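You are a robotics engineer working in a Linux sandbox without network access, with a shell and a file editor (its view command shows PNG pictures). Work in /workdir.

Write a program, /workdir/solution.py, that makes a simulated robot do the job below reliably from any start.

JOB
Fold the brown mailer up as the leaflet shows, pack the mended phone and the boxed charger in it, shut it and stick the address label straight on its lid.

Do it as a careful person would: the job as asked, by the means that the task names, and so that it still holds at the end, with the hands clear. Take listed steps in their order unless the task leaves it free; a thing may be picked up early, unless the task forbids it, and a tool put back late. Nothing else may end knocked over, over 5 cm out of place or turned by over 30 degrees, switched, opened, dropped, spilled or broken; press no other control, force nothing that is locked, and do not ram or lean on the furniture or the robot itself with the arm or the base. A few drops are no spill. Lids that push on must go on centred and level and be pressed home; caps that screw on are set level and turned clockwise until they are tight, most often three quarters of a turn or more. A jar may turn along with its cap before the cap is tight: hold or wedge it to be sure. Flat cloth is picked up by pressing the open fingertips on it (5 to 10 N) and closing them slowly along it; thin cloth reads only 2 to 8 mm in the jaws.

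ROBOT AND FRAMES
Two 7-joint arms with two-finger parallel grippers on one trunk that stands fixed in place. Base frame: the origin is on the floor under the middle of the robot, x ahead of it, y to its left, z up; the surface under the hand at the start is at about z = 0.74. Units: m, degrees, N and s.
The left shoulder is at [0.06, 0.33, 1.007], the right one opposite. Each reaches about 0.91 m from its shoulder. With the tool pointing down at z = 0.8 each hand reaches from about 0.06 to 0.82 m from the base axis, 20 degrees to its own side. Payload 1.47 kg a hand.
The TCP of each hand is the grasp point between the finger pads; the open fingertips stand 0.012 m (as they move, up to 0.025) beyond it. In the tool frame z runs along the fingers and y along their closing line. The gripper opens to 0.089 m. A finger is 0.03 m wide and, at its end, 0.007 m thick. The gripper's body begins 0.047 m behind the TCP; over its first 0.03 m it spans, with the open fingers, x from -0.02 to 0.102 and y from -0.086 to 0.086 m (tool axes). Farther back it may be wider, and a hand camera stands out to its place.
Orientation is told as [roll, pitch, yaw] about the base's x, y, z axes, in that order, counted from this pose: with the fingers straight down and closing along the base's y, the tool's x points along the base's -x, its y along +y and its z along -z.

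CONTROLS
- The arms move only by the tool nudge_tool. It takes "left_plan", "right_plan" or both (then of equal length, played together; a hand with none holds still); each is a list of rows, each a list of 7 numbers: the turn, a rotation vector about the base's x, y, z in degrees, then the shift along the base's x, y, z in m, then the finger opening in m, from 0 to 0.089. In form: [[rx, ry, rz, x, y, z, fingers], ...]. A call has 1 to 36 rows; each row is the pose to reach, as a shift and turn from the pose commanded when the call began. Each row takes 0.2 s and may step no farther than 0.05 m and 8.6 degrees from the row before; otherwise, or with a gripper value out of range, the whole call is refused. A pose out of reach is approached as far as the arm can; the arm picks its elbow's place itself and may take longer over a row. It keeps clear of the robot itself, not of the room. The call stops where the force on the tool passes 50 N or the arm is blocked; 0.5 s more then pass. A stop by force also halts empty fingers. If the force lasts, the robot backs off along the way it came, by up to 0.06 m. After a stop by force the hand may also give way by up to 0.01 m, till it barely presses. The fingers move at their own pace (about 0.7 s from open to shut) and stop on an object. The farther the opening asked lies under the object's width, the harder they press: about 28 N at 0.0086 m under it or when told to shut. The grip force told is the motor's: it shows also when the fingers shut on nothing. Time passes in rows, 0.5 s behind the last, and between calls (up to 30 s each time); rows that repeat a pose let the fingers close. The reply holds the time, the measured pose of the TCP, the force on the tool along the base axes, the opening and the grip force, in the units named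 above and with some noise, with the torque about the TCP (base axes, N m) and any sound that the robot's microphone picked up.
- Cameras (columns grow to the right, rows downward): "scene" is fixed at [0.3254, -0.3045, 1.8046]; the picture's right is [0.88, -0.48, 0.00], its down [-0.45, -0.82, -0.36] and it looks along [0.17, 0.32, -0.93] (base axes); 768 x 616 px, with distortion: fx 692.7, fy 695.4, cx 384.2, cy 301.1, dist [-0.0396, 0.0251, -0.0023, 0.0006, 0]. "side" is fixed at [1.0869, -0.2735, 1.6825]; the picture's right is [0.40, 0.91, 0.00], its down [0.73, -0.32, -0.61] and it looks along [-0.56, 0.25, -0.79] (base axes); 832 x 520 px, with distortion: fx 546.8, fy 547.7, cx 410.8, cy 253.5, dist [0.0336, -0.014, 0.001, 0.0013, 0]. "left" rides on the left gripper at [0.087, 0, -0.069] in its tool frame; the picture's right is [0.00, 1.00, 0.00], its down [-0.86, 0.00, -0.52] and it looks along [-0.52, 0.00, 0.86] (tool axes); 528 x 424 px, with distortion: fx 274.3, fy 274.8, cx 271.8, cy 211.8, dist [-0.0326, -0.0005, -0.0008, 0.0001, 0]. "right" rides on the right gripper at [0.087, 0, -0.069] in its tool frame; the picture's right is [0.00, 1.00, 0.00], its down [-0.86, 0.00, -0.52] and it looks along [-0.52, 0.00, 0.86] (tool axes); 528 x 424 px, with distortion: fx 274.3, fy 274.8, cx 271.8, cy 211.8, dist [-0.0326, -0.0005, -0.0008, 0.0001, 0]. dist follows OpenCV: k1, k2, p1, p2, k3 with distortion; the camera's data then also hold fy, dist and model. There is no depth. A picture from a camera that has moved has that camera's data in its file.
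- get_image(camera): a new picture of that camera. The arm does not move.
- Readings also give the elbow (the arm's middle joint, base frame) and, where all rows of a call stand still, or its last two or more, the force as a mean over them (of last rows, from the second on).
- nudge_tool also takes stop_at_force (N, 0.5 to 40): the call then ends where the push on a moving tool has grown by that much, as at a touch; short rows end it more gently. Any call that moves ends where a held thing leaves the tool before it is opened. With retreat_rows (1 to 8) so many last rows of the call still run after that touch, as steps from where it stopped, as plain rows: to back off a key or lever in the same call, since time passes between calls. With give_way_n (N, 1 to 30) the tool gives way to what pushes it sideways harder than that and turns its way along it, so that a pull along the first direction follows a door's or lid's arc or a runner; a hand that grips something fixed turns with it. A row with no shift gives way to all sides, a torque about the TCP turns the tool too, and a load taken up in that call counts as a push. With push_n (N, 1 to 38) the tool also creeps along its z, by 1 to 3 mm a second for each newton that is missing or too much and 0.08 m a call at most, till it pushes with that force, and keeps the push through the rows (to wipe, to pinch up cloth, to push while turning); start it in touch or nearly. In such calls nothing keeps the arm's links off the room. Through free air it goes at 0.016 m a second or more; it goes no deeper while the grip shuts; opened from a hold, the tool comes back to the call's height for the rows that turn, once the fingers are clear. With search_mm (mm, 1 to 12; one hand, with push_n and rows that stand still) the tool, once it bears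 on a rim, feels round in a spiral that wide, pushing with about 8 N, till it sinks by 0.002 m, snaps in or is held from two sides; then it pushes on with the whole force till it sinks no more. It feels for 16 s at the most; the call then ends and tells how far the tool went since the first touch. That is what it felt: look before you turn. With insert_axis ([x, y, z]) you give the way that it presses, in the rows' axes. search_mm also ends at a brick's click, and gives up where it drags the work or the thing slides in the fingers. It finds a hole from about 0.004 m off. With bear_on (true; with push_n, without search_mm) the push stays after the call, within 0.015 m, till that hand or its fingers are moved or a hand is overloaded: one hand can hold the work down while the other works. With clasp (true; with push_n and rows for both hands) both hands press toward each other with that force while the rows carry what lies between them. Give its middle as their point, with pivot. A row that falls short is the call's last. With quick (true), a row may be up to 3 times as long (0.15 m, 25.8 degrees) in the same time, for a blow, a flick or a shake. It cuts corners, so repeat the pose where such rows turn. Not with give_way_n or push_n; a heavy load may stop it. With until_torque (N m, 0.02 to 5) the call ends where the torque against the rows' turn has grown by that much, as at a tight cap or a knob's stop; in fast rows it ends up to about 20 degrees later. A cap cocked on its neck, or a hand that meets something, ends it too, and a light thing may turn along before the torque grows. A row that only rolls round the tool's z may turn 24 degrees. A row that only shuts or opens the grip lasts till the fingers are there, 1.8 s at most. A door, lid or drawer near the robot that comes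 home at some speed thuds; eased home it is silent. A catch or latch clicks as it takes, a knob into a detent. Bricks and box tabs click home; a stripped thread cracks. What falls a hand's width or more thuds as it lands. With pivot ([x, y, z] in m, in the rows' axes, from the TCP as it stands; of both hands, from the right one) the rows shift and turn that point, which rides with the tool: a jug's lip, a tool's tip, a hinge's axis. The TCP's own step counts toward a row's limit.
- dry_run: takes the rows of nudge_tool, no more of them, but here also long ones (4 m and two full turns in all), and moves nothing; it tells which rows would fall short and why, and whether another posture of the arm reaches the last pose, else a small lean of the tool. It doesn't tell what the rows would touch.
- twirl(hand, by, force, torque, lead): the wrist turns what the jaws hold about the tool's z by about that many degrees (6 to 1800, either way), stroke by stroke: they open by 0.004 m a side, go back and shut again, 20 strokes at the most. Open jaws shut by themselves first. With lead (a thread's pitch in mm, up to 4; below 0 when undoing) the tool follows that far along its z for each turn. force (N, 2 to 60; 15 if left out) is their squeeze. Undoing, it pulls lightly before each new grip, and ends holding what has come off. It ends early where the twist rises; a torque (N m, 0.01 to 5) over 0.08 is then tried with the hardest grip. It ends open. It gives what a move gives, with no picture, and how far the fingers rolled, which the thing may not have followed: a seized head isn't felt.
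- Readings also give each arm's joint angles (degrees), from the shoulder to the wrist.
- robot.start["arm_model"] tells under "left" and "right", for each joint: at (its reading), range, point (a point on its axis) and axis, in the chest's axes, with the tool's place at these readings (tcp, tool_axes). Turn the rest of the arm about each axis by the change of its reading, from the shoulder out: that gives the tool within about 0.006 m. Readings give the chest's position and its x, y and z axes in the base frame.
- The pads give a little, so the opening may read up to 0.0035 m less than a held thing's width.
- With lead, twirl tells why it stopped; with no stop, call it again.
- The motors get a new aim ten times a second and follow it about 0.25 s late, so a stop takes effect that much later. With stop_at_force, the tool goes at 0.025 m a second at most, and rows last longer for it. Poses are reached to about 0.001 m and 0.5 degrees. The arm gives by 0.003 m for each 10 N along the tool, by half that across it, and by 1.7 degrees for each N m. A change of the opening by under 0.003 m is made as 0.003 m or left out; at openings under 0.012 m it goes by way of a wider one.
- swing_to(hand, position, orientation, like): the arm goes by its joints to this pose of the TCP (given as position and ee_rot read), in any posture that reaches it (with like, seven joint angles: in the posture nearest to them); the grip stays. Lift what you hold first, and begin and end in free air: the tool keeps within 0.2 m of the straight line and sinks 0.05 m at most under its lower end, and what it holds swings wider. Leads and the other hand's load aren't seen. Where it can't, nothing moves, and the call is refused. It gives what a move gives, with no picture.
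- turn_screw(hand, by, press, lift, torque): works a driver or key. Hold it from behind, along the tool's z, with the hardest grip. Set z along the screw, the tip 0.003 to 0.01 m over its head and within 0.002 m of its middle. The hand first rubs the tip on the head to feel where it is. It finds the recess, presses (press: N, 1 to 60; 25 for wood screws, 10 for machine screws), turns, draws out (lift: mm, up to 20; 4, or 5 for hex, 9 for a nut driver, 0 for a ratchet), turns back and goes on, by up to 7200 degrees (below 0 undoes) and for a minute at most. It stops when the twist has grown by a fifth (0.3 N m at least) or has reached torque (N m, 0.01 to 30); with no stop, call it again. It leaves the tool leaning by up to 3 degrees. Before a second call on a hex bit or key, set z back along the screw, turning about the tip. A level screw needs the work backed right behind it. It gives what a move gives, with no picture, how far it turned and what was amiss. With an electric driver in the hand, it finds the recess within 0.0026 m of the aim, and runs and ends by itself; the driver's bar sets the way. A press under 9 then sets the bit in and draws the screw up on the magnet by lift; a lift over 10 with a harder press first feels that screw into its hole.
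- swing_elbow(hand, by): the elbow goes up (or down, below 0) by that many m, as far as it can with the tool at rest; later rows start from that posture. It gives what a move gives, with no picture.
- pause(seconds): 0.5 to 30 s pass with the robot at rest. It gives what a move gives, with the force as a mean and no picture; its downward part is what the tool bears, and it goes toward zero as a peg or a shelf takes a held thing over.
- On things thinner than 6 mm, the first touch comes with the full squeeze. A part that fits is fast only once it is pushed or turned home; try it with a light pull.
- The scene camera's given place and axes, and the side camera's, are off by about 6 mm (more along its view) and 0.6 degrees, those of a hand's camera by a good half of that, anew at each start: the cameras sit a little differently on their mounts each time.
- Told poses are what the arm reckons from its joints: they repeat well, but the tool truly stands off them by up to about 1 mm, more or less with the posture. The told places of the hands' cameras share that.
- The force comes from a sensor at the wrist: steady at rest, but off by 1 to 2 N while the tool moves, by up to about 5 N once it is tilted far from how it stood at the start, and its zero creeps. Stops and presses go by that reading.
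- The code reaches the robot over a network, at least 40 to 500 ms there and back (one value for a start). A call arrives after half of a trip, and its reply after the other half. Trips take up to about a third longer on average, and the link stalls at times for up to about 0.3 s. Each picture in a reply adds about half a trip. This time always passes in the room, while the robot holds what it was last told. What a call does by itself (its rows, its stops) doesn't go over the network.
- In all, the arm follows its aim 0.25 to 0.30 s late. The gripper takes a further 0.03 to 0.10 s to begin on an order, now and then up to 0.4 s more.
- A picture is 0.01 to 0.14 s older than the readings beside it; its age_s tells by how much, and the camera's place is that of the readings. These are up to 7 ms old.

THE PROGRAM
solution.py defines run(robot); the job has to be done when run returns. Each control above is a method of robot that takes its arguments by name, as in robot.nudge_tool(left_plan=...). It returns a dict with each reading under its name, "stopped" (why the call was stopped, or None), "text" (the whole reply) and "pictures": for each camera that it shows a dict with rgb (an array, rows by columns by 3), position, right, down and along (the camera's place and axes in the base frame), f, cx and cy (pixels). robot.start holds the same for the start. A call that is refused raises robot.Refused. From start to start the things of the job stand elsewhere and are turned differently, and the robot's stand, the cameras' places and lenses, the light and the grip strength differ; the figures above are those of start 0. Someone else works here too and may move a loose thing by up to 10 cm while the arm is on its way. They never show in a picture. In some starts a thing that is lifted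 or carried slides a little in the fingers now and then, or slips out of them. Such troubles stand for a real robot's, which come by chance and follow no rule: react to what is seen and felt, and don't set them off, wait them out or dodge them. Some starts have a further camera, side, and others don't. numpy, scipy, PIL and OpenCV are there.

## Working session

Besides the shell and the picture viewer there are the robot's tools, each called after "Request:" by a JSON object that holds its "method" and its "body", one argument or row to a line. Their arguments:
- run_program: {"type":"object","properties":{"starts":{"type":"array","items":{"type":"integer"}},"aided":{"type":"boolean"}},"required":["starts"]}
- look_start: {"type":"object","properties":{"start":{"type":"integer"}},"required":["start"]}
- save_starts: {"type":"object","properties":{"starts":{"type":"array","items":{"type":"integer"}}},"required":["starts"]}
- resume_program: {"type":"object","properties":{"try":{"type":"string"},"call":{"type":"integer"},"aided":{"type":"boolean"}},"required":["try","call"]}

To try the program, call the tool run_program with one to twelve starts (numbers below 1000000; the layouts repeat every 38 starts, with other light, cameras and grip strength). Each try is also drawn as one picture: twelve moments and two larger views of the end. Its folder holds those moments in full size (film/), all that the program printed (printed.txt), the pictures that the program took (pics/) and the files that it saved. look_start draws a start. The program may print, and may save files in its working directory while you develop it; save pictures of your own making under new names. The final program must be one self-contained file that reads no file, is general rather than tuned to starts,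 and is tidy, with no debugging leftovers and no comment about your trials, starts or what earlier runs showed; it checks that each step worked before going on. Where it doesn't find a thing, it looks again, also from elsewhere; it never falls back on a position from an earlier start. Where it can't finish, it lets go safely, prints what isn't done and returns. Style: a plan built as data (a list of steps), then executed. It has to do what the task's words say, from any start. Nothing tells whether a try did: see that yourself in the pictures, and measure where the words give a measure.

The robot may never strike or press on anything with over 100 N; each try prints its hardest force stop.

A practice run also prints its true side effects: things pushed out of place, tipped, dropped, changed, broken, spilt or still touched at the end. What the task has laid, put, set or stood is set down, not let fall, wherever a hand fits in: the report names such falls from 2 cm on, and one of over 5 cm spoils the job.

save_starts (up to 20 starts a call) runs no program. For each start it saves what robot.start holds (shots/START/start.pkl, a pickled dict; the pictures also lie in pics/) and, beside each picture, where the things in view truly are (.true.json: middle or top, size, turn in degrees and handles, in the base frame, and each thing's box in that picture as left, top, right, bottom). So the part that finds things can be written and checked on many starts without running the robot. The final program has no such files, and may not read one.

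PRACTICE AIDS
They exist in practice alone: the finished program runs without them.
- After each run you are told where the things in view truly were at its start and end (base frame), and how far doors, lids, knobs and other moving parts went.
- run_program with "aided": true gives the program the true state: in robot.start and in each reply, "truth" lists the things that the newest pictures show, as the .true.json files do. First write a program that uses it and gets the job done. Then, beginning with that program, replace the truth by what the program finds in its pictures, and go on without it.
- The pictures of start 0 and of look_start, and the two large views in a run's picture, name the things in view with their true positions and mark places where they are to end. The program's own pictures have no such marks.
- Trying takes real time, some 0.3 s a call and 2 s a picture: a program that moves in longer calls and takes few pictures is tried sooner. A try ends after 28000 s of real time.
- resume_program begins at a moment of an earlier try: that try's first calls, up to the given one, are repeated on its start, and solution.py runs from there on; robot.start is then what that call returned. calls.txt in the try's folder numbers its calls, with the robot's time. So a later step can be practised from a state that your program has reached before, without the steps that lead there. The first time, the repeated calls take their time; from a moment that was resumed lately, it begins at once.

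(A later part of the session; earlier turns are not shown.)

View /workdir/dev/m.png

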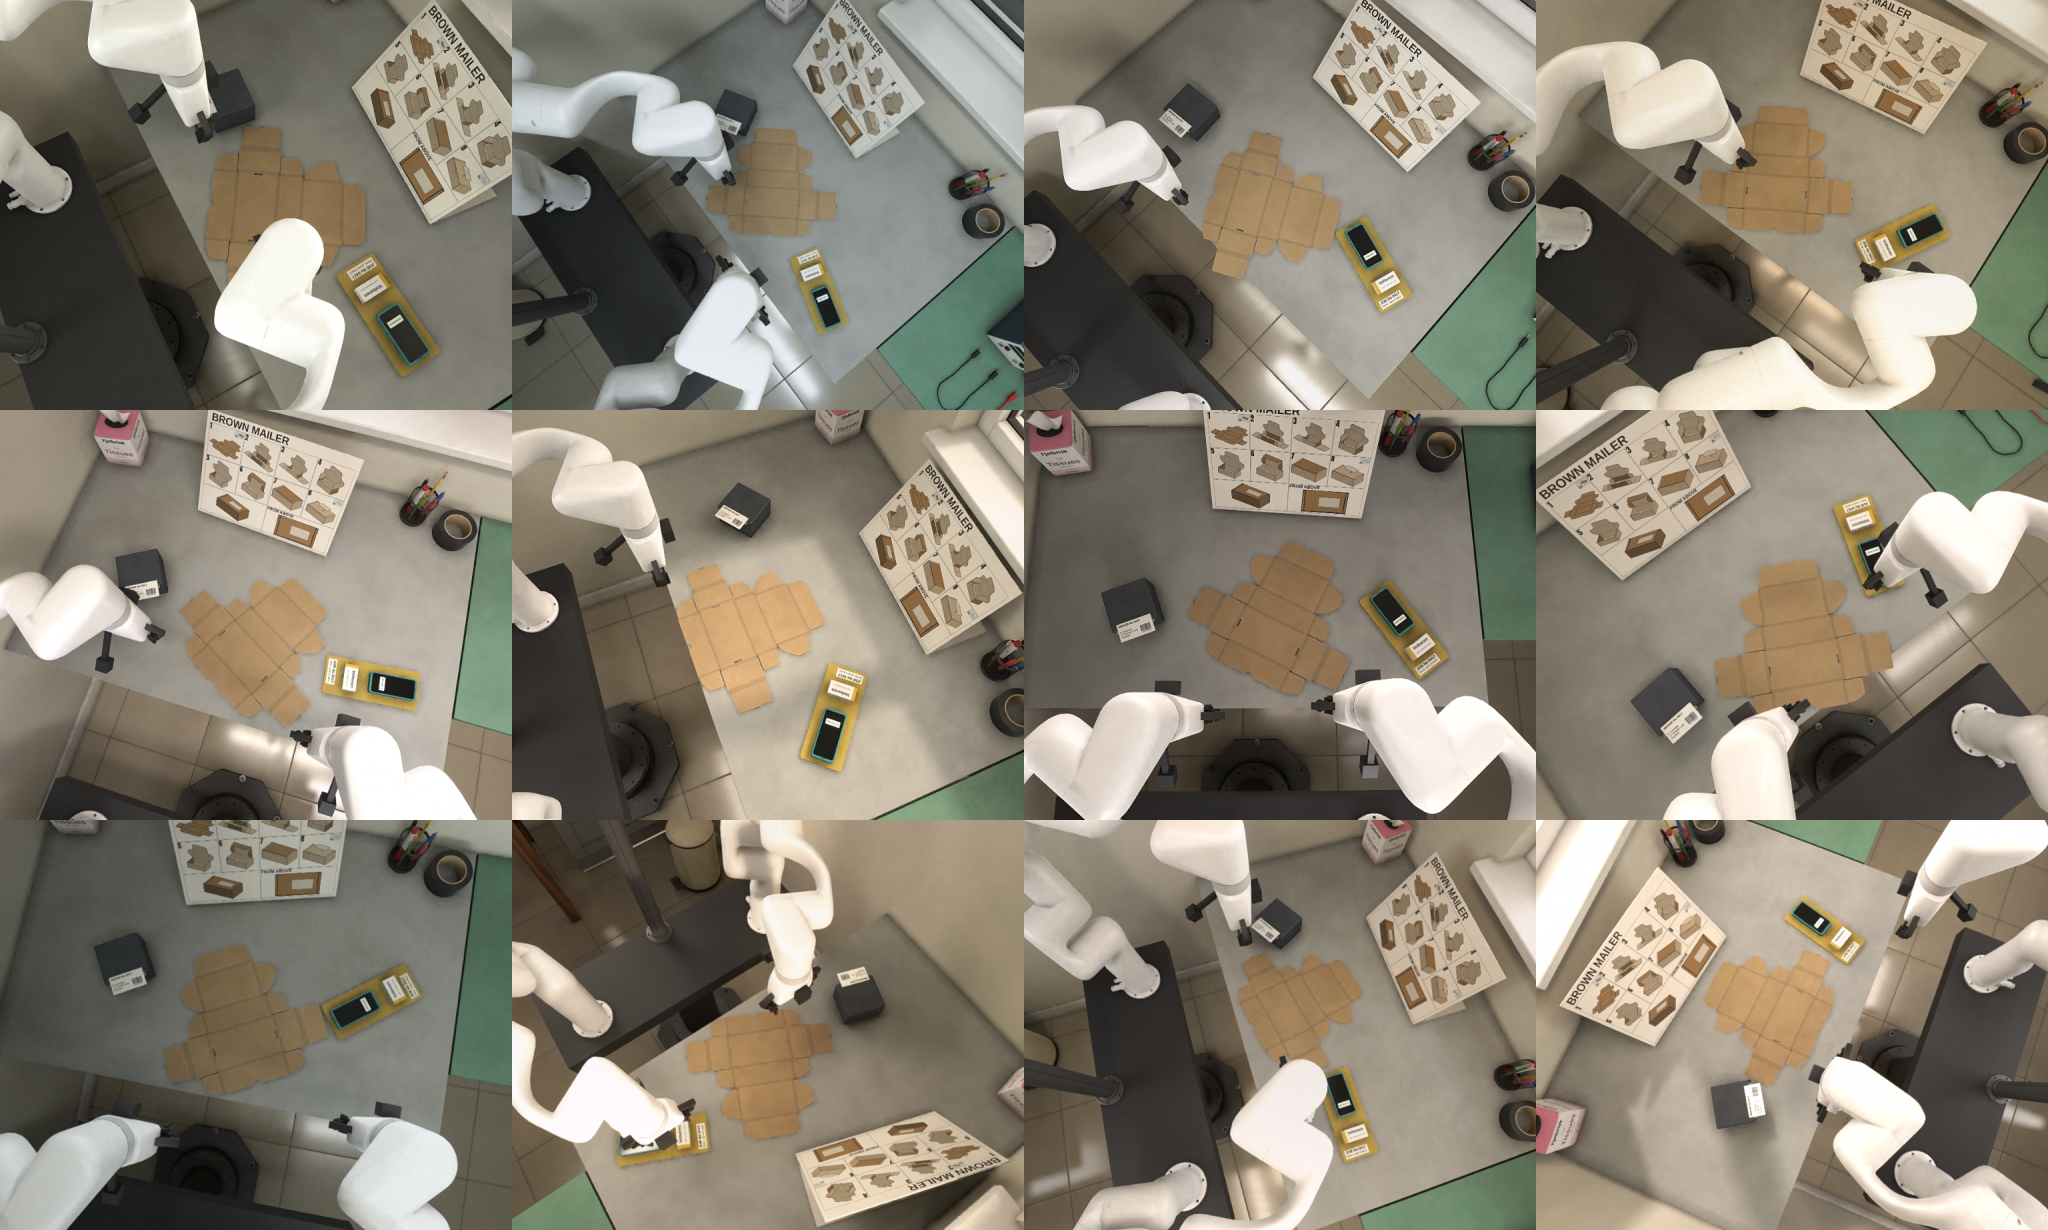

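View /workdir/dev/leaf.png

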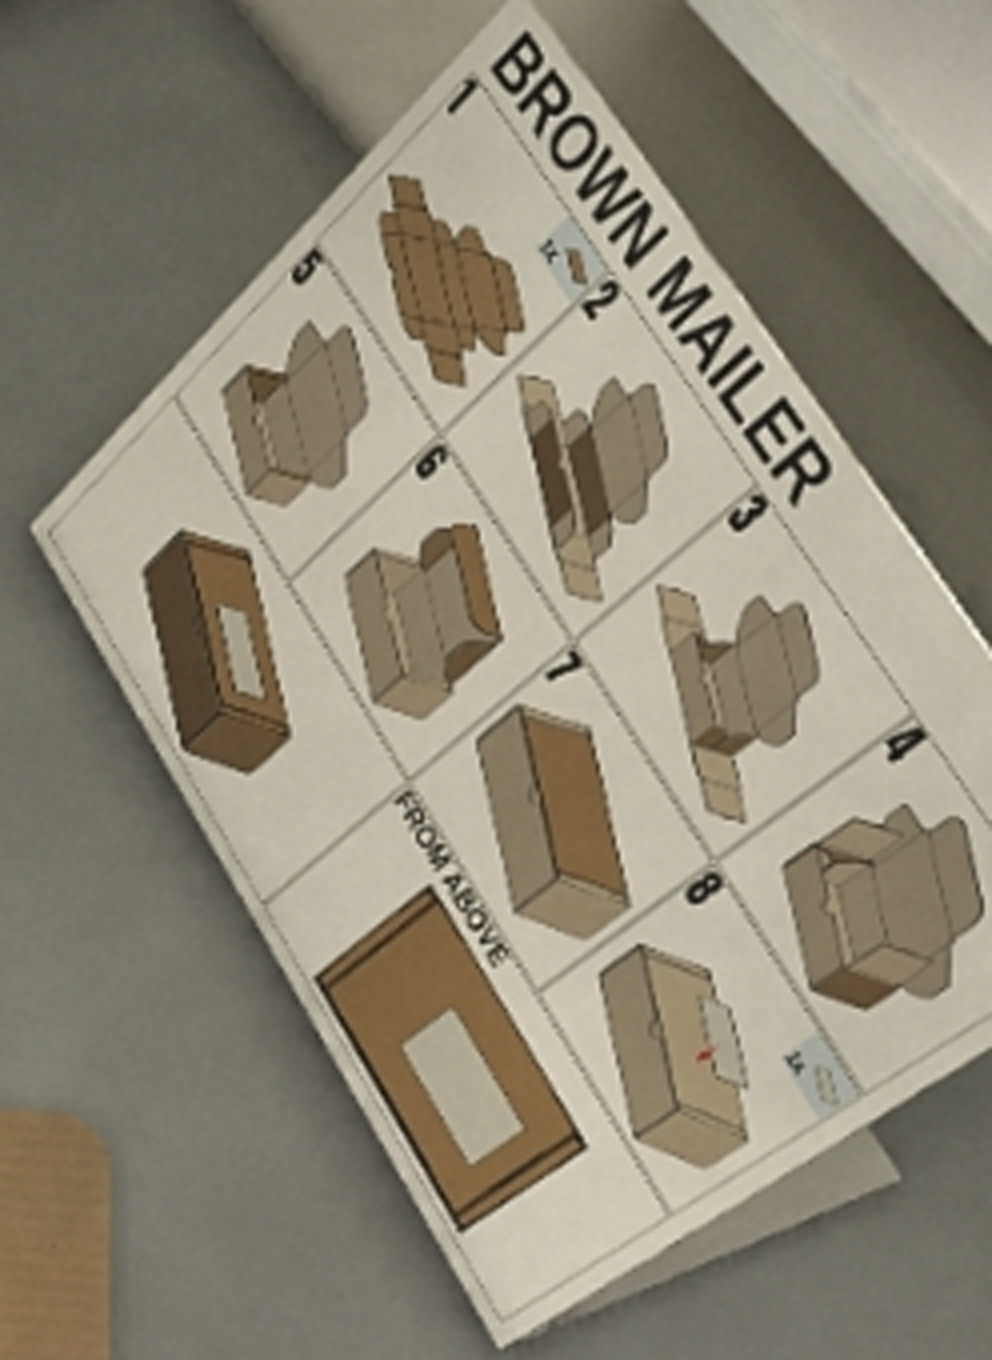

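```bash
cd /workdir; cat > dev/geo.py <<'E'
import json,glob,pickle,numpy as np
from collections import defaultdict
acc=defaultdict(list)
for s in range(38):
    T={}
    for f in glob.glob(f'shots/{s}/pics/*.true.json'):
        for t in json.load(open(f))['things']: T[t['name']]=t
    m=T['brown mailer']
    # refine yaw from pivots
    a=np.array(T['brown mailer left inner wall']['pivot']) if 'brown mailer left inner wall' in T else None
    b=np.array(T['brown mailer right inner wall']['pivot']) if 'brown mailer right inner wall' in T else None
    if a is None or b is None: continue
    y=(a-b); y[2]=0; y/=np.linalg.norm(y); x=np.array([y[1],-y[0],0]); R=np.array([x,y,[0,0,1]])
    c=np.array(m['centre']); c[2]=0.74
    for n,t in T.items():
        if n.startswith('brown'):
            for k in ['centre','pivot','top']:
                if k in t: acc[n,k].append(R@(np.array(t[k])-c))
            if 'handles' in t: acc[n,'handle'].append(R@(np.array(t['handles'][0])-c))
            if 'axis' in t: acc[n,'axis'].append(R@np.array(t['axis'])/1000); acc[n,'so'].append(np.array(t['shut_open']+[t['now']])/1000)
    if 'yellow job board' in T: yb=T['yellow job board']
for k in sorted(acc): print(k,len(acc[k]),np.round(np.mean(acc[k],0)*1000,1),np.round(np.std(acc[k],0)*1000,1))
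print(yb)
E
python3 dev/geo.py
```

```text
('brown mailer', 'centre') 19 [0. 0. 1.] [0. 0. 0.]
('brown mailer back wall', 'axis') 7 [-0. -1.  0.] [0. 0. 0.]
('brown mailer back wall', 'centre') 7 [82.  -0.1  1. ] [0.3 0.6 0. ]
('brown mailer back wall', 'pivot') 7 [51.6  0.2  1. ] [0.4 0.3 0. ]
('brown mailer back wall', 'so') 7 [90.  0.  0.] [0. 0. 0.]
('brown mailer front wall', 'axis') 18 [0. 1. 0.] [0. 0. 0.]
('brown mailer front wall', 'centre') 18 [-81.7  -0.2   1. ] [0.5 0.4 0. ]
('brown mailer front wall', 'pivot') 18 [-51.5  -0.    1. ] [0.3 0.4 0. ]
('brown mailer front wall', 'so') 18 [90.  0.  0.] [0. 0. 0.]
('brown mailer inside', 'top') 19 [ 3.9 -0.   3. ] [0.3 0.5 0. ]
('brown mailer left back ear', 'axis') 15 [ 1. -0.  0.] [0. 0. 0.]
('brown mailer left back ear', 'centre') 15 [ 80.4 112.4   1. ] [0.4 0.4 0. ]
('brown mailer left back ear', 'handle') 15 [ 76.8 129.2   1. ] [0.4 0.4 0. ]
('brown mailer left back ear', 'pivot') 15 [82.8 90.   1. ] [0.4 0.4 0. ]
('brown mailer left back ear', 'so') 15 [90.  0.  0.] [0. 0. 0.]
('brown mailer left front ear', 'axis') 19 [1. 0. 0.] [0. 0. 0.]
('brown mailer left front ear', 'centre') 19 [-80.6 112.4   1. ] [0.5 0.4 0. ]
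('brown mailer left front ear', 'handle') 19 [-76.9 129.4   1. ] [0.4 0.4 0. ]
('brown mailer left front ear', 'pivot') 19 [-82.8  89.8   1. ] [0.5 0.4 0. ]
('brown mailer left front ear', 'so') 19 [90.  0.  0.] [0. 0. 0.]
('brown mailer left inner wall', 'axis') 19 [1. 0. 0.] [0. 0. 0.]
('brown mailer left inner wall', 'centre') 19 [-1.000e-01  1.908e+02  1.000e+00] [0.6 0.4 0. ]
('brown mailer left inner wall', 'handle') 19 [-1.000e-01  2.132e+02  1.000e+00] [0.6 0.3 0. ]
('brown mailer left inner wall', 'pivot') 19 [-1.000e-01  1.612e+02  1.000e+00] [0.3 0.4 0. ]
('brown mailer left inner wall', 'so') 19 [90.  0.  0.] [0. 0. 0.]
('brown mailer left lid wing', 'axis') 5 [ 1. -0.  0.] [0. 0. 0.]
('brown mailer left lid wing', 'centre') 5 [162.4 104.3   1. ] [0.4 0.5 0. ]
('brown mailer left lid wing', 'handle') 5 [172.7 126.    1. ] [0.4 0.5 0. ]
('brown mailer left lid wing', 'pivot') 5 [161.2  81.8   1. ] [0.2 0.4 0. ]
('brown mailer left lid wing', 'so') 5 [90.  0.  0.] [0. 0. 0.]
('brown mailer left outer wall', 'axis') 19 [1. 0. 0.] [0. 0. 0.]
('brown mailer left outer wall', 'centre') 19 [-1.000e-01  1.239e+02  1.000e+00] [0.5 0.4 0. ]
('brown mailer left outer wall', 'pivot') 19 [-0.1 93.3  1. ] [0.4 0.4 0. ]
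('brown mailer left outer wall', 'so') 19 [90.  0.  0.] [0. 0. 0.]
('brown mailer left wall top', 'axis') 19 [1. 0. 0.] [0. 0. 0.]
('brown mailer left wall top', 'centre') 19 [ -0.  157.8   1. ] [0.5 0.4 0. ]
('brown mailer left wall top', 'pivot') 19 [1.000e-01 1.543e+02 1.000e+00] [0.5 0.4 0. ]
('brown mailer left wall top', 'so') 19 [90.  0.  0.] [0. 0. 0.]
('brown mailer lid', 'axis') 2 [-0. -1.  0.] [0. 0. 0.]
('brown mailer lid', 'centre') 2 [162.7  -0.3   1. ] [0.7 0.  0. ]
('brown mailer lid', 'pivot') 2 [112.8  -0.2   1. ] [0.5 0.7 0. ]
('brown mailer lid', 'so') 2 [90.  0.  0.] [0. 0. 0.]
('brown mailer right back ear', 'axis') 7 [-1. -0.  0.] [0. 0. 0.]
('brown mailer right back ear', 'centre') 7 [  80.6 -112.3    1. ] [0.3 0.3 0. ]
('brown mailer right back ear', 'handle') 7 [  76.8 -129.4    1. ] [0.2 0.4 0. ]
('brown mailer right back ear', 'pivot') 7 [ 82.6 -89.8   1. ] [0.3 0.5 0. ]
('brown mailer right back ear', 'so') 7 [90.  0.  0.] [0. 0. 0.]
('brown mailer right front ear', 'axis') 13 [-1. -0.  0.] [0. 0. 0.]
('brown mailer right front ear', 'centre') 13 [ -80.6 -112.6    1. ] [0.4 0.4 0. ]
('brown mailer right front ear', 'handle') 13 [ -76.8 -129.4    1. ] [0.4 0.4 0. ]
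('brown mailer right front ear', 'pivot') 13 [-82.9 -90.    1. ] [0.5 0.3 0. ]
('brown mailer right front ear', 'so') 13 [90.  0.  0.] [0. 0. 0.]
('brown mailer right inner wall', 'axis') 19 [-1. -0.  0.] [0. 0. 0.]
('brown mailer right inner wall', 'centre') 19 [   0.  -190.8    1. ] [0.3 0.3 0. ]
('brown mailer right inner wall', 'handle') 19 [  -0.  -213.2    1. ] [0.4 0.4 0. ]
('brown mailer right inner wall', 'pivot') 19 [-1.000e-01 -1.611e+02  1.000e+00] [0.3 0.4 0. ]
('brown mailer right inner wall', 'so') 19 [90.  0.  0.] [0. 0. 0.]
('brown mailer right lid wing', 'axis') 3 [-1. -0.  0.] [0. 0. 0.]
('brown mailer right lid wing', 'centre') 3 [ 162.4 -104.1    1. ] [0.1 0.4 0. ]
('brown mailer right lid wing', 'handle') 3 [ 172.6 -125.6    1. ] [0.2 0.3 0. ]
('brown mailer right lid wing', 'pivot') 3 [160.6 -81.9   1. ] [0.  0.3 0. ]
('brown mailer right lid wing', 'so') 3 [90.  0.  0.] [0. 0. 0.]
('brown mailer right outer wall', 'axis') 12 [-1. -0.  0.] [0. 0. 0.]
('brown mailer right outer wall', 'centre') 12 [  -0.3 -124.1    1. ] [0.3 0.3 0. ]
('brown mailer right outer wall', 'pivot') 12 [ -0.2 -93.4   1. ] [0.2 0.4 0. ]
('brown mailer right outer wall', 'so') 12 [90.  0.  0.] [0. 0. 0.]
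('brown mailer right wall top', 'axis') 17 [-1. -0.  0.] [0. 0. 0.]
('brown mailer right wall top', 'centre') 17 [  -0.  -157.9    1. ] [0.4 0.4 0. ]
('brown mailer right wall top', 'pivot') 17 [   0.  -154.3    1. ] [0.4 0.4 0. ]
('brown mailer right wall top', 'so') 17 [90.  0.  0.] [0. 0. 0.]
{'name': 'yellow job board', 'centre': [0.577, -0.436, 0.743], 'size': [0.106, 0.26, 0.006], 'yaw': -1.0, 'tilt': 0, 'foot_top_z': [0.74, 0.746], 'box': [-9, 116, 67, 184]}
```

Request:
{"method": "look_start", "body": {
  "start": 6
}}

```text
clock: 0.0
left_position: [0.3841, 0.0777, 1.0735]
left_ee_rot: [0.0, -0.1, 0.1]
left_ft_force: [0.0, 0.0, 0.0]
left_ft_torque: [0.0, 0.0, 0.0]
left_opening: 0.0888
left_finger_force: 0.1
left_joint angles: [39.8, -13.3, -1.7, 113.5, -0.4, 79.8, -141.7]
left_elbow: [0.0478, 0.3418, 1.304]
right_position: [0.3987, -0.2347, 1.084]
right_ee_rot: [0.0, 0.0, 0.0]
right_ft_force: [0.0, 0.0, 0.0]
right_ft_torque: [0.0, 0.0, 0.0]
right_opening: 0.0888
right_finger_force: 0.1
right_joint angles: [77.0, -38.1, -42.9, 120.0, -24.8, 89.9, -139.1]
right_elbow: [0.061, -0.485, 1.2611]
chest position: [0.0001, -0.0001, 1.007]
chest axes: [[1.0, 0.0004, 0.0], [-0.0004, 1.0, 0.0], [0.0, 0.0, 1.0]]
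pictures: runs/003_start6/pics/000_scene.png, runs/003_start6/pics/000_right.png, runs/003_start6/pics/000_left.png, runs/003_start6/pics/000_side.png
```

```bash
cd /workdir; cat > dev/lib.py <<'E'
import json,glob,pickle,numpy as np,cv2
def truth(s):
    T={}
    for f in glob.glob(f'/workdir/shots/{s}/pics/*.true.json'):
        for t in json.load(open(f))['things']: T[t['name']]=t
    return T
def start(s): return pickle.load(open(f'/workdir/shots/{s}/start.pkl','rb'))
def loadpic(p):
    d=json.load(open(p.replace('.png','.json')))
    d={k:(np.array(v) if isinstance(v,list) else v) for k,v in d.items()}
    d['rgb']=cv2.imread(p)[:,:,::-1].copy(); return d
def project(pic,P):
    P=np.asarray(P,float); d=P-np.asarray(pic['position'])
    z=d@np.asarray(pic['along']); x=d@np.asarray(pic['right'])/z; y=d@np.asarray(pic['down'])/z
    k1,k2,p1,p2,k3=pic.get('dist',[0]*5); r2=x*x+y*y; g=1+k1*r2+k2*r2*r2+k3*r2**3
    xd=x*g+2*p1*x*y+p2*(r2+2*x*x); yd=y*g+p1*(r2+2*y*y)+2*p2*x*y
    return np.stack([pic['f']*xd+pic['cx'],pic.get('fy',pic['f'])*yd+pic['cy']],-1)
def ortho(pic,c,yaw,z,ur,vr,res):
    # image: up = +u (mailer x), left = +v
    u=np.arange(ur[1],ur[0],-res); v=np.arange(vr[1],vr[0],-res)
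    U,V=np.meshgrid(u,v,indexing='ij'); cs,sn=np.cos(yaw),np.sin(yaw)
    P=np.stack([c[0]+U*cs-V*sn,c[1]+U*sn+V*cs,np.full_like(U,z)],-1)
    px=project(pic,P).astype(np.float32)
    return cv2.remap(pic['rgb'],px[...,0],px[...,1],cv2.INTER_CUBIC)
E
cat > dev/o.py <<'E'
import sys; sys.path.insert(0,'dev')
from lib import *
s=4;T=truth(s);d=start(s);m=T['brown mailer']
im=ortho(d['pictures']['scene'],m['centre'],np.radians(m['yaw']+90),0.743,(-0.14,0.29),(-0.25,0.25),0.0004)
cv2.imwrite('dev/m.png',im[:,:,::-1])
E
python3 dev/o.py
```

```text
(no output)
```

View /workdir/dev/m.png

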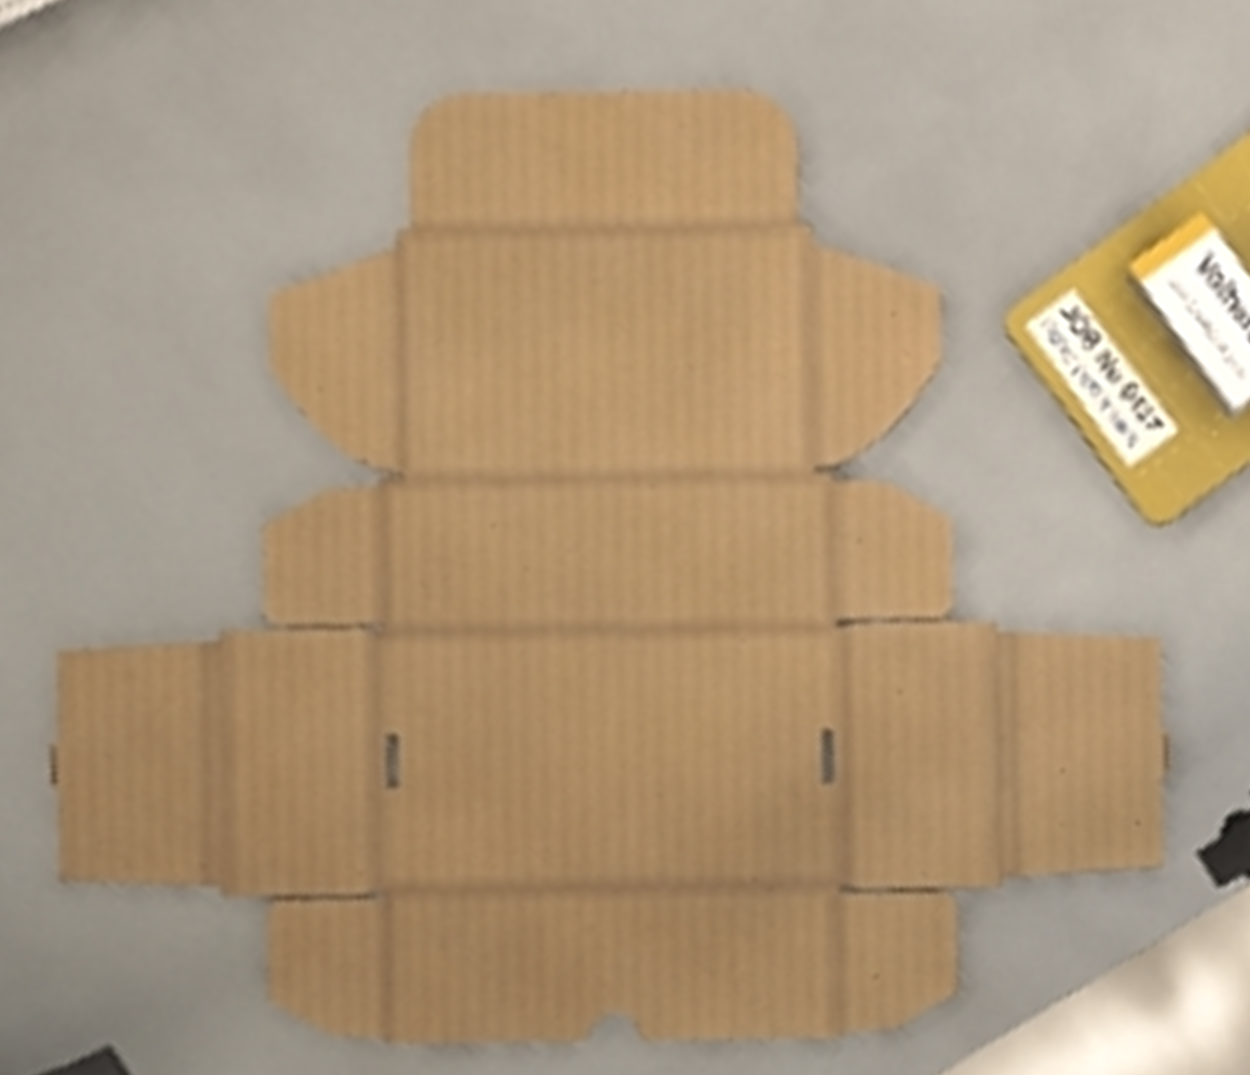

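```bash
cd /workdir; cat > dev/base.py <<'E'
import numpy as np, cv2, time
from scipy.spatial.transform import Rotation as Rot, Slerp
R0=np.diag([-1.,1.,-1.])
def rot(axis,deg):
    a=np.asarray(axis,float); return Rot.from_rotvec(a/np.linalg.norm(a)*np.radians(deg)).as_matrix()
X,Y,Z=np.eye(3)
def from_rpy(rpy): return Rot.from_euler('xyz',rpy,degrees=True).as_matrix()@R0
def to_rpy(R): return Rot.from_matrix(R@R0).as_euler('xyz',degrees=True)
def ang(A,B): return np.degrees(Rot.from_matrix(A@B.T).magnitude())
class Bot:
    def __init__(s,robot):
        s.r=robot; s.last=robot.start; s.cmd={}; s.grip={}
        for h in('left','right'): s.sync(h); s.grip[h]=min(0.089,s.last[h+'_opening'])
    def pose(s,h): return np.array(s.last[h+'_position']),from_rpy(s.last[h+'_ee_rot'])
    def sync(s,h): s.cmd[h]=s.pose(h)
    def force(s,h): return np.array(s.last[h+'_ft_force'])
    def go(s,left=None,right=None,step=0.04,turn=7.5,hold=0,**kw):
        """left/right: list of (p,R,g) way points"""
        ways={h:w for h,w in(('left',left),('right',right)) if w}
        n=max(len(w) for w in ways.values())
        cur={h:(*s.cmd[h],s.grip[h]) for h in ways}; rows={h:[] for h in ways}
        for i in range(n):
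            tg={}
            for h,w in ways.items():
                p,R,g=w[min(i,len(w)-1)]
                tg[h]=(cur[h][0] if p is None else np.array(p,float),cur[h][1] if R is None else R,cur[h][2] if g is None else g)
            k=max(1,*[int(np.ceil(max(np.linalg.norm(tg[h][0]-cur[h][0])/step,ang(tg[h][1],cur[h][1])/turn)-1e-6)) for h in ways])
            for h in ways:
                rv=Rot.from_matrix(tg[h][1]@cur[h][1].T).as_rotvec()
                for j in range(1,k+1):
                    t=j/k; rows[h].append((cur[h][0]+t*(tg[h][0]-cur[h][0]),Rot.from_rotvec(rv*t).as_matrix()@cur[h][1],cur[h][2]+t*(tg[h][2]-cur[h][2])))
            cur=tg
        for h in ways: rows[h]+=[rows[h][-1]]*hold
        N=len(next(iter(rows.values()))); i=0
        while i<N:
            j=min(N,i+36)
            for h in ways:
                for m in range(i,j):
                    if ang(rows[h][m][1],s.cmd[h][1])>170: j=m; break
            plans={h+'_plan':[[*np.degrees(Rot.from_matrix(R@s.cmd[h][1].T).as_rotvec()),*(p-s.cmd[h][0]),float(np.clip(g,0,0.089))] for p,R,g in rows[h][i:j]] for h in ways}
            plans={k:[[float(x) for x in r] for r in v] for k,v in plans.items()}
            s.last=s.r.nudge_tool(**plans,**kw)
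            for h in ways: s.cmd[h]=rows[h][j-1][:2]; s.grip[h]=rows[h][j-1][2]
            if s.last['stopped'] or 'push_n' in kw:
                for h in ways: s.sync(h)
                if s.last['stopped']: print('  stopped:',s.last['stopped']); break
            i=j
        return s.last
    def one(s,h,way,**kw): return s.go(**{h:way},**kw)
    def look(s,cam):
        r=s.r.get_image(camera=cam); s.img=r; return r['pictures'][cam]
    def rep(s,tag=''):
        L=s.last
        print(tag,'t=%.1f'%L['clock'],*['| %s %s %s F%s o%.4f e%.1f'%(h[0],L[h+'_position'],L[h+'_ee_rot'],L[h+'_ft_force'],L[h+'_opening'],1000*np.linalg.norm(s.cmd[h][0]-L[h+'_position'])) for h in('left','right')])
def things(r): return {t['name']:t for t in r.get('truth',[])} if isinstance(r.get('truth'),list) else r.get('truth')
E
cat > dev/e1.py <<'E'
def run(robot):
    b=Bot(robot)
    print(type(robot.start['truth']),str(robot.start['truth'])[:300])
    r=b.go(right=[([0.55,-0.2,0.80],R0,0.089)],left=[([0.45,0.3,1.05],R0,0.089)])
    print(r['text']); print(r.keys(), r['pictures'].keys())
    b.go(right=[([0.47,-0.22,0.79],R0,0.089)])
    for g in [0.089,0.07,0.05,0.03,0.015,0.0]:
        b.go(right=[([0.47,-0.22,0.772],R0,g)],hold=4)
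        r=b.go(right=[([0.47,-0.22,0.745],R0,g)],step=0.002,stop_at_force=3)
        b.rep('touch %.3f'%g)
        b.go(right=[([0.47,-0.22,0.772],R0,g)])
    print(r['text'])
    r=robot.get_image(camera='right'); print(r['text'],r.keys())
    print(robot.dry_run(left_plan=[[0,0,-90,0,0,0,0.05]])['text'])
    print(robot.dry_run(left_plan=[[0,0,90,0,0,0,0.05],[0,0,180,0,0,0,0.05],[0,0,270,0,0,0,0.05]]))
E
cat dev/base.py dev/e1.py > solution.py
```

```text
(no output)
```

Request:
{"method": "run_program", "body": {
  "starts": [5],
  "aided": true
}}

```text
start 5: the program ran to its end; ended at 33 s after 23 calls; force stops 0; side effects: none; picture: runs/004_start5/film.png
truly, at the start (base frame, m): brown mailer middle [0.543, 0.072, 0.741], turned -89.0 degrees; mended phone middle [0.687, -0.282, 0.754], turned 139.0 degrees; brown mailer inside top [0.547, 0.072, 0.743], turned -89.0 degrees; boxed charger middle [0.764, -0.194, 0.756], turned 139.0 degrees; address label middle [0.672, 0.381, 0.815], turned -55.0 degrees; brown mailer left front ear middle [0.461, 0.183, 0.741], turned to -0.0 degrees (shut 90.0, open 0.0); brown mailer front wall middle [0.461, 0.071, 0.741], turned to 0.0 degrees (shut 90.0, open 0.0); brown mailer left outer wall middle [0.541, 0.196, 0.741], turned to -0.0 degrees (shut 90.0, open 0.0); brown mailer left wall top middle [0.541, 0.229, 0.741], turned to -0.0 degrees (shut 90.0, open 0.0); brown mailer left inner wall middle [0.54, 0.262, 0.741], turned to -0.0 degrees (shut 90.0, open 0.0); brown mailer left back ear middle [0.622, 0.185, 0.741], turned to 0.0 degrees (shut 90.0, open 0.0); brown mailer right front ear middle [0.463, -0.042, 0.741], turned to -0.0 degrees (shut 90.0, open 0.0); brown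 mailer back wall middle [0.625, 0.073, 0.741], turned to -0.0 degrees (shut 90.0, open 0.0); brown mailer right outer wall middle [0.544, -0.052, 0.741], turned to -0.0 degrees (shut 90.0, open 0.0); brown mailer right wall top middle [0.544, -0.086, 0.741], turned to -0.0 degrees (shut 90.0, open 0.0); brown mailer left lid wing middle [0.704, 0.178, 0.741], turned to 0.0 degrees (shut 90.0, open 0.0)
truly, at the end (base frame, m): brown mailer middle [0.543, 0.072, 0.741], turned -89.0 degrees; mended phone middle [0.687, -0.282, 0.754], turned 139.0 degrees; brown mailer inside top [0.547, 0.072, 0.743], turned -89.0 degrees; boxed charger middle [0.764, -0.194, 0.756], turned 139.0 degrees; address label middle [0.672, 0.381, 0.815], turned -55.0 degrees; brown mailer right inner wall middle [0.545, -0.119, 0.741], turned to -0.0 degrees (shut 90.0, open 0.0); brown mailer right wall top middle [0.544, -0.086, 0.741], turned to -0.0 degrees (shut 90.0, open 0.0); brown mailer right front ear middle [0.463, -0.042, 0.741], turned to -0.0 degrees (shut 90.0, open 0.0); brown mailer right outer wall middle [0.544, -0.052, 0.741], turned to -0.0 degrees (shut 90.0, open 0.0); brown mailer right back ear middle [0.624, -0.04, 0.741], turned to 0.0 degrees (shut 90.0, open 0.0); yellow job board middle [0.723, -0.241, 0.743], turned 139.0 degrees; brown mailer front wall middle [0.461, 0.071, 0.741], turned to 0.0 degrees (shut 90.0, open 0.0); brown mailer right lid wing middle [0.706, -0.031, 0.741], turned to 0.0 degrees (shut 90.0, open 0.0); brown mailer left inner wall middle [0.54, 0.262, 0.741], turned to -0.0 degrees (shut 90.0, open 0.0); brown mailer left wall top middle [0.541, 0.229, 0.741], turned to -0.0 degrees (shut 90.0, open 0.0); brown mailer left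 front ear middle [0.461, 0.183, 0.741], turned to -0.0 degrees (shut 90.0, open 0.0)
truly, parts that move: brown mailer left front ear turns from 90 (shut) to 0 (open) degrees: -0 at the start, -0 to -0 on the way, -0 at the end; brown mailer front wall turns from 90 (shut) to 0 (open) degrees: 0 at the start, 0 to 0 on the way, 0 at the end; brown mailer left outer wall turns from 90 (shut) to 0 (open) degrees: -0 at the start, -0 to -0 on the way, -0 at the end; brown mailer left wall top turns from 90 (shut) to 0 (open) degrees: -0 at the start, -0 to -0 on the way, -0 at the end; brown mailer left inner wall turns from 90 (shut) to 0 (open) degrees: -0 at the start, -0 to -0 on the way, -0 at the end; brown mailer left back ear turns from 90 (shut) to 0 (open) degrees: 0 at the start, 0 to 0 on the way, 0 at the end; brown mailer right front ear turns from 90 (shut) to 0 (open) degrees: -0 at the start, -0 to -0 on the way, -0 at the end; brown mailer back wall turns from 90 (shut) to 0 (open) degrees: -0 at the start, -0 to -0 on the way, -0 at the end
, 0.02], 'yaw': 139.0, 'tilt': 0, 'foot_top_z': [0.746, 0.766]}, {'name': 'address label', 'centre': [0.672, 0.381, 0.815], 'size': [0.089, 0.046, 0.0], 'yaw': -55.0, 'tilt': 0, 'foot_top_z': [0.815, 0.816]}, {'name': 'brown mailer right inner wall', 'centre': [0.545, -0.119, 0.741], 'handles': [[0.545, -0.142, 0.741]], 'moves': 'turns', 'axis': [-1.0, -0.01, 0.0], 'pivot': [0.545, -0.09, 0.741], 'now': -0.0, 'shut_open': [90.0, 0.0]}, {'name': 'brown mailer right wall top', 'centre': [0.544, -0.086, 0.741], 'moves': 'turns', 'axis': [-1.0, -0.01, 0.0], 'pivot': [0.544, -0.083, 0.741], 'now': -0.0, 'shut_open': [90.0, 0.0]}, {'name': 'brown mailer right front ear', 'centre': [0.463, -0.042, 0.741], 'handles': [[0.467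, -0.059, 0.741]], 'moves': 'turns', 'axis': [-1.0, -0.01, 0.0], 'pivot': [0.461, -0.019, 0.741], 'now': -0.0, 'shut_open': [90.0, 0.0]}, {'name': 'brown mailer right outer wall', 'centre': [0.544, -0.052, 0.741], 'moves': 'turns', 'axis': [-1.0, -0.01, 0.0], 'pivot': [0.544, -0.022, 0.741], 'now': -0.0, 'shut_open': [90.0, 0.0]}, {'name': 'brown mailer right back ear', 'centre': [0.624, -0.04, 0.741], 'handles': [[0.621, -0.057, 0.741]], 'moves': 'turns', 'axis': [-1.0, -0.01, 0.0], 'pivot': [0.626, -0.017, 0.741], 'now': 0.0, 'shut_open': [90.0, 0.0]}, {'name': 'yellow job board', 'centre': [0.723, -0.241, 0.743], 'size': [0.106, 0.26, 0.006], 'yaw': 139.0, 'tilt': 0, 'foot_top_z': [0.74, 0.746]}, {'name': 'brown mailer front wall', 'centre': [0.461, 0.071, 0.741], 'moves': 'turns', 'axis': [-0.01, 1.0, 0.0], 'pivot': [0.491, 0.071, 0.741], 'now': 0.0, 'shut_open': [90.0, 0.0]}, {'name': 'brown mailer right lid wing', 'centre': [0.706, -0.031, 0.741], 'handles': [[0.717, -0.052, 0.741]], 'moves': 'turns', 'axis': [-1.0, -0.01, 0.0], 'pivot': [0.704, -0.009, 0.741], 'now': 0.0, 'shut_open': [90.0, 0.0]}, {'name': 'brown mailer left inner wall', 'centre': [0.54, 0.262, 0.741], 'handles': [[0.54, 0.285, 0.741]], 'moves': 'turns', 'axis': [1.0, 0.01, 0.0], 'pivot': [0.541, 0.233, 0.741], 'now': -0.0, 'shut_open': [90.0, 0.0]}, {'name': 'brown mailer left wall top', 'centre': [0.541, 0.229, 0.741], 'moves': 'turns', 'axis': [1.0, 0.01, 0.0], 'pivot': [0.541, 0.226, 0.741], 'now': -0.0, 'shut_open': [90.0, 0.0]}, {'name': 'brown mailer left front ear', 'centre': [0.461, 0.183, 0.741], 'handles': [[0.464, 0.2, 0.741]], 'moves': 'turns', 'axis': [1.0, 0.01, 0.0], 'pivot': [0.459, 0.16, 0.741], 'now': -0.0, 'shut_open': [90.0, 0.0]}], 'pictures': {}}
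```

```bash
cd /workdir; ls runs/004_start5 runs/004_start5/*/; cut -c1-600 runs/004_start5/printed.txt; cat runs/004_start5/calls.txt | cut -c1-200 | head -8
```

```text
runs/004_start5:
calls.txt
film
film.png
pics
printed.txt
solution.py

runs/004_start5/film/:
00_0s.png
01_6s.png
02_6s.png
03_12s.png
04_12s.png
05_17s.png
06_17s.png
07_23s.png
08_23s.png
09_30s.png
10_30s.png
11_33s.png

runs/004_start5/pics/:
000_left.json
000_left.png
000_right.json
000_right.png
000_scene.json
000_scene.png
000_side.json
000_side.png
026_right.json
026_right.png
<class 'list'> [{'name': 'brown mailer', 'centre': [0.543, 0.072, 0.741], 'size': [0.186, 0.103, 0.003], 'yaw': -89.0, 'tilt': 0, 'foot_top_z': [0.74, 0.743]}, {'name': 'mended phone', 'centre': [0.687, -0.282, 0.754], 'size': [0.058, 0.128, 0.016], 'yaw': 139.0, 'tilt': 0, 'foot_top_z': [0.746, 0.762]}, {'name': 
clock: 3.5
left_position: [0.45, 0.3, 1.0498]
left_ee_rot: [-0.1, 0.0, 0.0]
left_ft_force: [-0.4, -0.4, 0.2]
left_ft_torque: [0.06, -0.08, 0.0]
left_opening: 0.0889
left_finger_force: 0.1
left_joint angles: [32.7, -19.0, -24.1, 120.7, -7.8, 76.9, -168.5]
left_elbow: [0.029, 0.3751, 1.3001]
right_position: [0.5502, -0.1994, 0.8001]
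right_ee_rot: [-0.1, 0.1, 0.0]
right_ft_force: [0.2, -0.5, 0.5]
right_ft_torque: [0.07, 0.03, 0.01]
right_opening: 0.0889
right_finger_force: 0.0
right_joint angles: [56.3, 28.4, -43.5, 118.3, 28.0, 43.9, 175.6]
right_elbow: [0.1861, -0.2061, 1.247]
left joints allow a turn about the tool's z of: [10.0, -360.0]
right joints allow a turn about the tool's z of: [20.0, -360.0]
chest position: [-0.0001, -0.0001, 1.0069]
chest axes: [[1.0, 0.0, 0.0], [0.0, 1.0, 0.0], [0.0, 0.0, 1.0]]
dict_keys(['stopped', 'text', 'clock', 'left_position', 'left_ee_rot', 'left_ft_force', 'left_ft_torque', 'left_opening', 'left_finger_force', 'left_joint angles', 'left_elbow', 'right_position', 'right_ee_rot', 'right_ft_force', 'right_ft_torque', 'right_opening', 'right_finger_force', 'right_joint angles', 'right_elbow', "left joints allow a turn about the tool's z of", "right joints allow a turn about the tool's z of", 'chest position', 'chest axes', 'truth', 'pictures']) dict_keys([])
  stopped: stopped in row 13 (right hand): the force on the tool changed by as much as was asked; the commanded pose now lies on the row's line, as far along as the tool got
touch 0.089 t=9.3 | l [0.45, 0.3003, 1.0498] [0.0, 0.0, 0.0] F[0.2, 0.0, -0.1] o0.0889 e0.4 | r [0.4705, -0.2201, 0.7523] [0.0, 0.0, 0.0] F[0.2, -0.1, 0.4] o0.0889 e0.0
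  stopped: stopped in row 9 (right hand): the force on the tool changed by as much as was asked; the commanded pose now lies on the row's line, as far along as the tool got
touch 0.070 t=14.6 | l [0.45, 0.3004, 1.0498] [0.0, 0.0, 0.0] F[0.1, 0.0, 0.0] o0.0889 e0.4 | r [0.4694, -0.2193, 0.7587] [0.0, 0.0, 0.0] F[0.0, 0.2, 0.7] o0.0700 e0.0
  stopped: stopped in row 7 (right hand): the force on the tool changed by as much as was asked; the commanded pose now lies on the row's line, as far along as the tool got
touch 0.050 t=19.2 | l [0.45, 0.3004, 1.0498] [0.0, 0.0, 0.0] F[0.1, 0.0, 0.0] o0.0889 e0.4 | r [0.4701, -0.2209, 0.7629] [0.0, 0.0, 0.0] F[0.2, 0.0, 0.6] o0.0500 e0.0
  stopped: stopped in row 6 (right hand): the force on the tool changed by as much as was asked; the commanded pose now lies on the row's line, as far along as the tool got
touch 0.030 t=23.4 | l [0.45, 0.3004, 1.0498] [0.0, 0.0, 0.0] F[0.1, -0.3, 0.1] o0.0889 e0.4 | r [0.4699, -0.2197, 0.7648] [0.0, 0.0, 0.0] F[0.4, -0.2, 0.3] o0.0301 e0.0
  stopped: stopped in row 5 (right hand): the force on the tool changed by as much as was asked; the commanded pose now lies on the row's line, as far along as the tool got
touch 0.015 t=27.6 | l [0.45, 0.3004, 1.0498] [0.0, 0.0, 0.0] F[0.1, 0.0, 0.2] o0.0889 e0.4 | r [0.4697, -0.2197, 0.7652] [0.0, 0.0, 0.0] F[-0.2, 0.2, 0.7] o0.0147 e0.0
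  stopped: stopped in row 6 (right hand): the force on the tool changed by as much as was asked; the commanded pose now lies on the row's line, as far along as the tool got
touch 0.000 t=31.8 | l [0.45, 0.3004, 1.0498] [0.0, 0.0, 0.0] F[0.1, -0.1, 0.1] o0.0889 e0.4 | r [0.4702, -0.2201, 0.7641] [0.1, 0.0, 0.0] F[0.2, 0.0, 0.0] o0.0000 e0.0
clock: 31.8
left_position: [0.45, 0.3004, 1.0498]
left_ee_rot: [0.0, 0.0, 0.0]
left_ft_force: [0.1, -0.1, 0.1]
left_ft_torque: [0.01, 0.01, 0.0]
left_opening: 0.0889
left_finger_force: 0.0
left_joint angles: [32.7, -19.0, -24.1, 120.7, -7.9, 76.9, -168.5]
left_elbow: [0.0291, 0.3751, 1.3001]
right_position: [0.4702, -0.2201, 0.7641]
right_ee_rot: [0.1, 0.0, 0.0]
right_ft_force: [0.2, 0.0, 0.0]
right_ft_torque: [-0.01, 0.03, 0.01]
right_opening: 0.0
right_finger_force: 22.3
right_joint angles: [72.8, 25.6, -55.3, 136.3, 38.8, 34.7, 167.0]
right_elbow: [0.147, -0.196, 1.2579]
right joints allow a turn about the tool's z of: [20.0, -360.0]
chest position: [-0.0001, -0.0001, 1.0069]
chest axes: [[1.0, 0.0, 0.0], [0.0, 1.0, 0.0], [0.0, 0.0, 1.0]]
stopped in row 6 (right hand): the force on the tool changed by as much as was asked; the commanded pose now lies on the row's line, as far along as the tool got
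taken dict_keys(['stopped', 'text', 'taken', 'truth', 'pictures'])
left hand would fall short: row 1 (row 1: the arm would meet the robot's body; short by 0.0 m and 21.0 degrees; another posture of the arm reaches the last pose)
{'stopped': None, 'text': 'every row is in reach', 'every row is in reach': '', 'truth': [{'name': 'brown mailer', 'centre': [0.543, 0.072, 0.741], 'size': [0.186, 0.103, 0.003], 'yaw': -89.0, 'tilt': 0, 'foot_top_z': [0.74, 0.743]}, {'name': 'mended phone', 'centre': [0.687, -0.282, 0.754], 'size': [0.058, 0.128, 0.016], 'yaw': 139.0, 'tilt': 0, 'foot_top_z': [0.746, 0.762]}, {'name': 'brown mailer inside', 'top': [0.547, 0.072, 0.743], 'size': [0.142, 0.076], 'yaw': -89.0}, {'name': 'boxed charger', 'centre': [0.764, -0.194, 0.756], 'size': [0.07, 0.036, 0.02], 'yaw': 139.0, 'tilt': 0, 'foot
1 3.5 s nudge_tool
2 4.7 s nudge_tool
3 6.3 s nudge_tool
4 9.3 s nudge_tool
5 10.3 s nudge_tool
6 12.2 s nudge_tool
7 14.6 s nudge_tool
8 15.4 s nudge_tool
```

View /workdir/runs/004_start5/film.png

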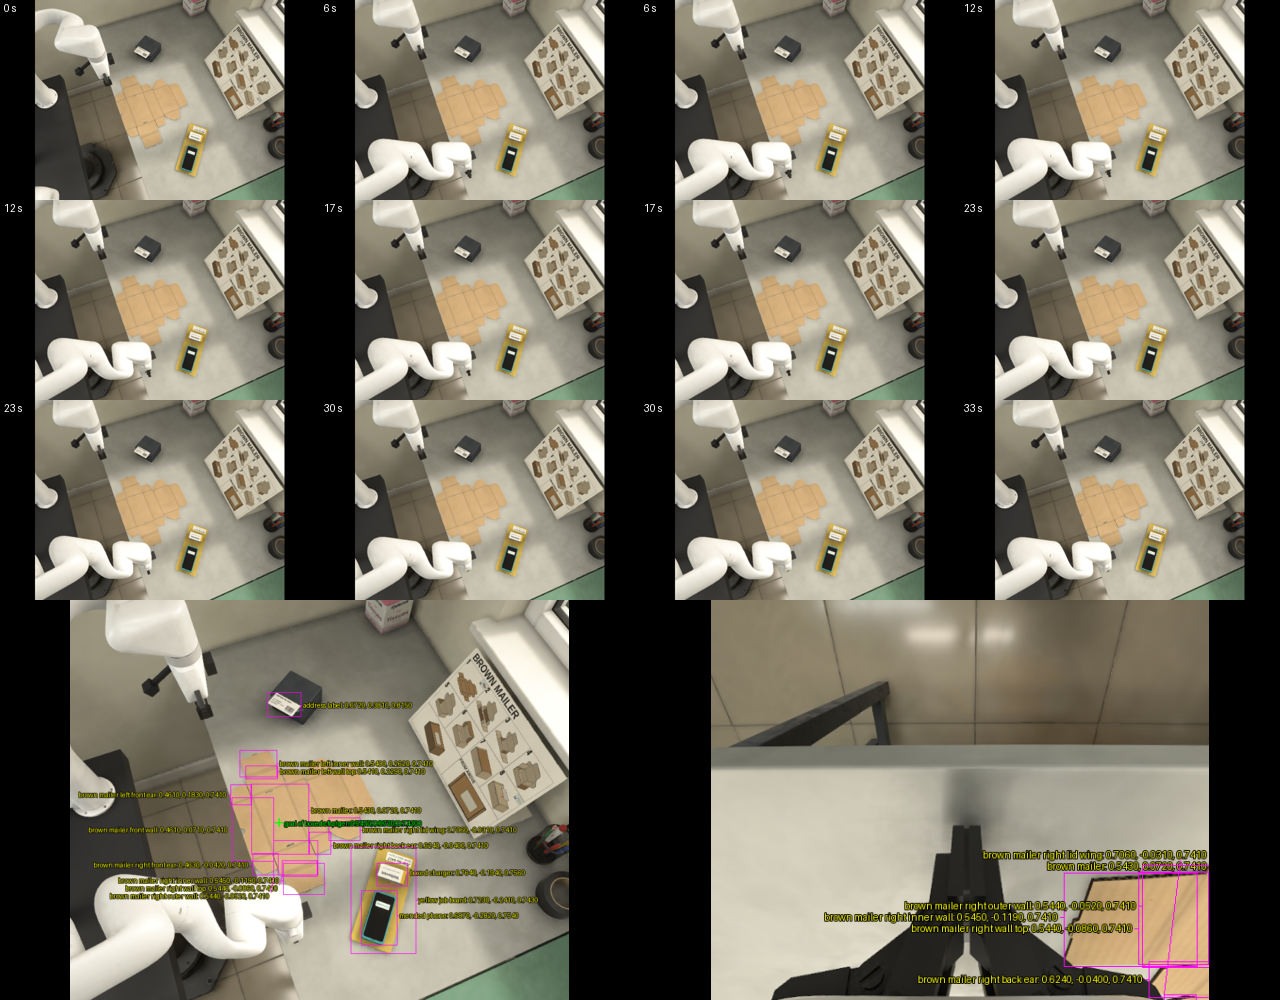

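```bash
cd /workdir; cat > dev/e2.py <<'E'
def run(robot):
    b=Bot(robot)
    for h in ('left','right'):
        for sg in (1,-1):
            print(h,sg,robot.dry_run(**{h+'_plan':[[0,0,sg*a,0,0,0,0.05] for a in range(15,360,15)]})['text'][:400])
    # left camera looks along -y at the right gripper
    RL=rot(X,-59)@rot(Z,-90+360)@R0
    RL=rot(X,-59)@rot(Z,270)@R0
    b.go(left=[([0.5,0.25,1.0],rot(Z,90)@R0,0.089),(None,rot(Z,180)@R0,None),(None,rot(Z,270)@R0,None),([0.5,0.08,0.93],RL,None)]); b.rep(); print(b.last['left_joint angles'])
    p=b.look('left'); print(p['position'],p['along'])
    c=np.array(p['position'])+0.2*np.array(p['along'])
    for yaw,g in [(90,0.089),(90,0.03),(90,0.0),(0,0.0)]:
        b.go(right=[(c+[0,-0.02,0.0],rot(Z,yaw)@R0,g)],hold=3); b.rep(); print(b.last['right_joint angles'])
        b.look('left')
E
cat dev/base.py dev/e2.py > solution.py
```

```text
(no output)
```

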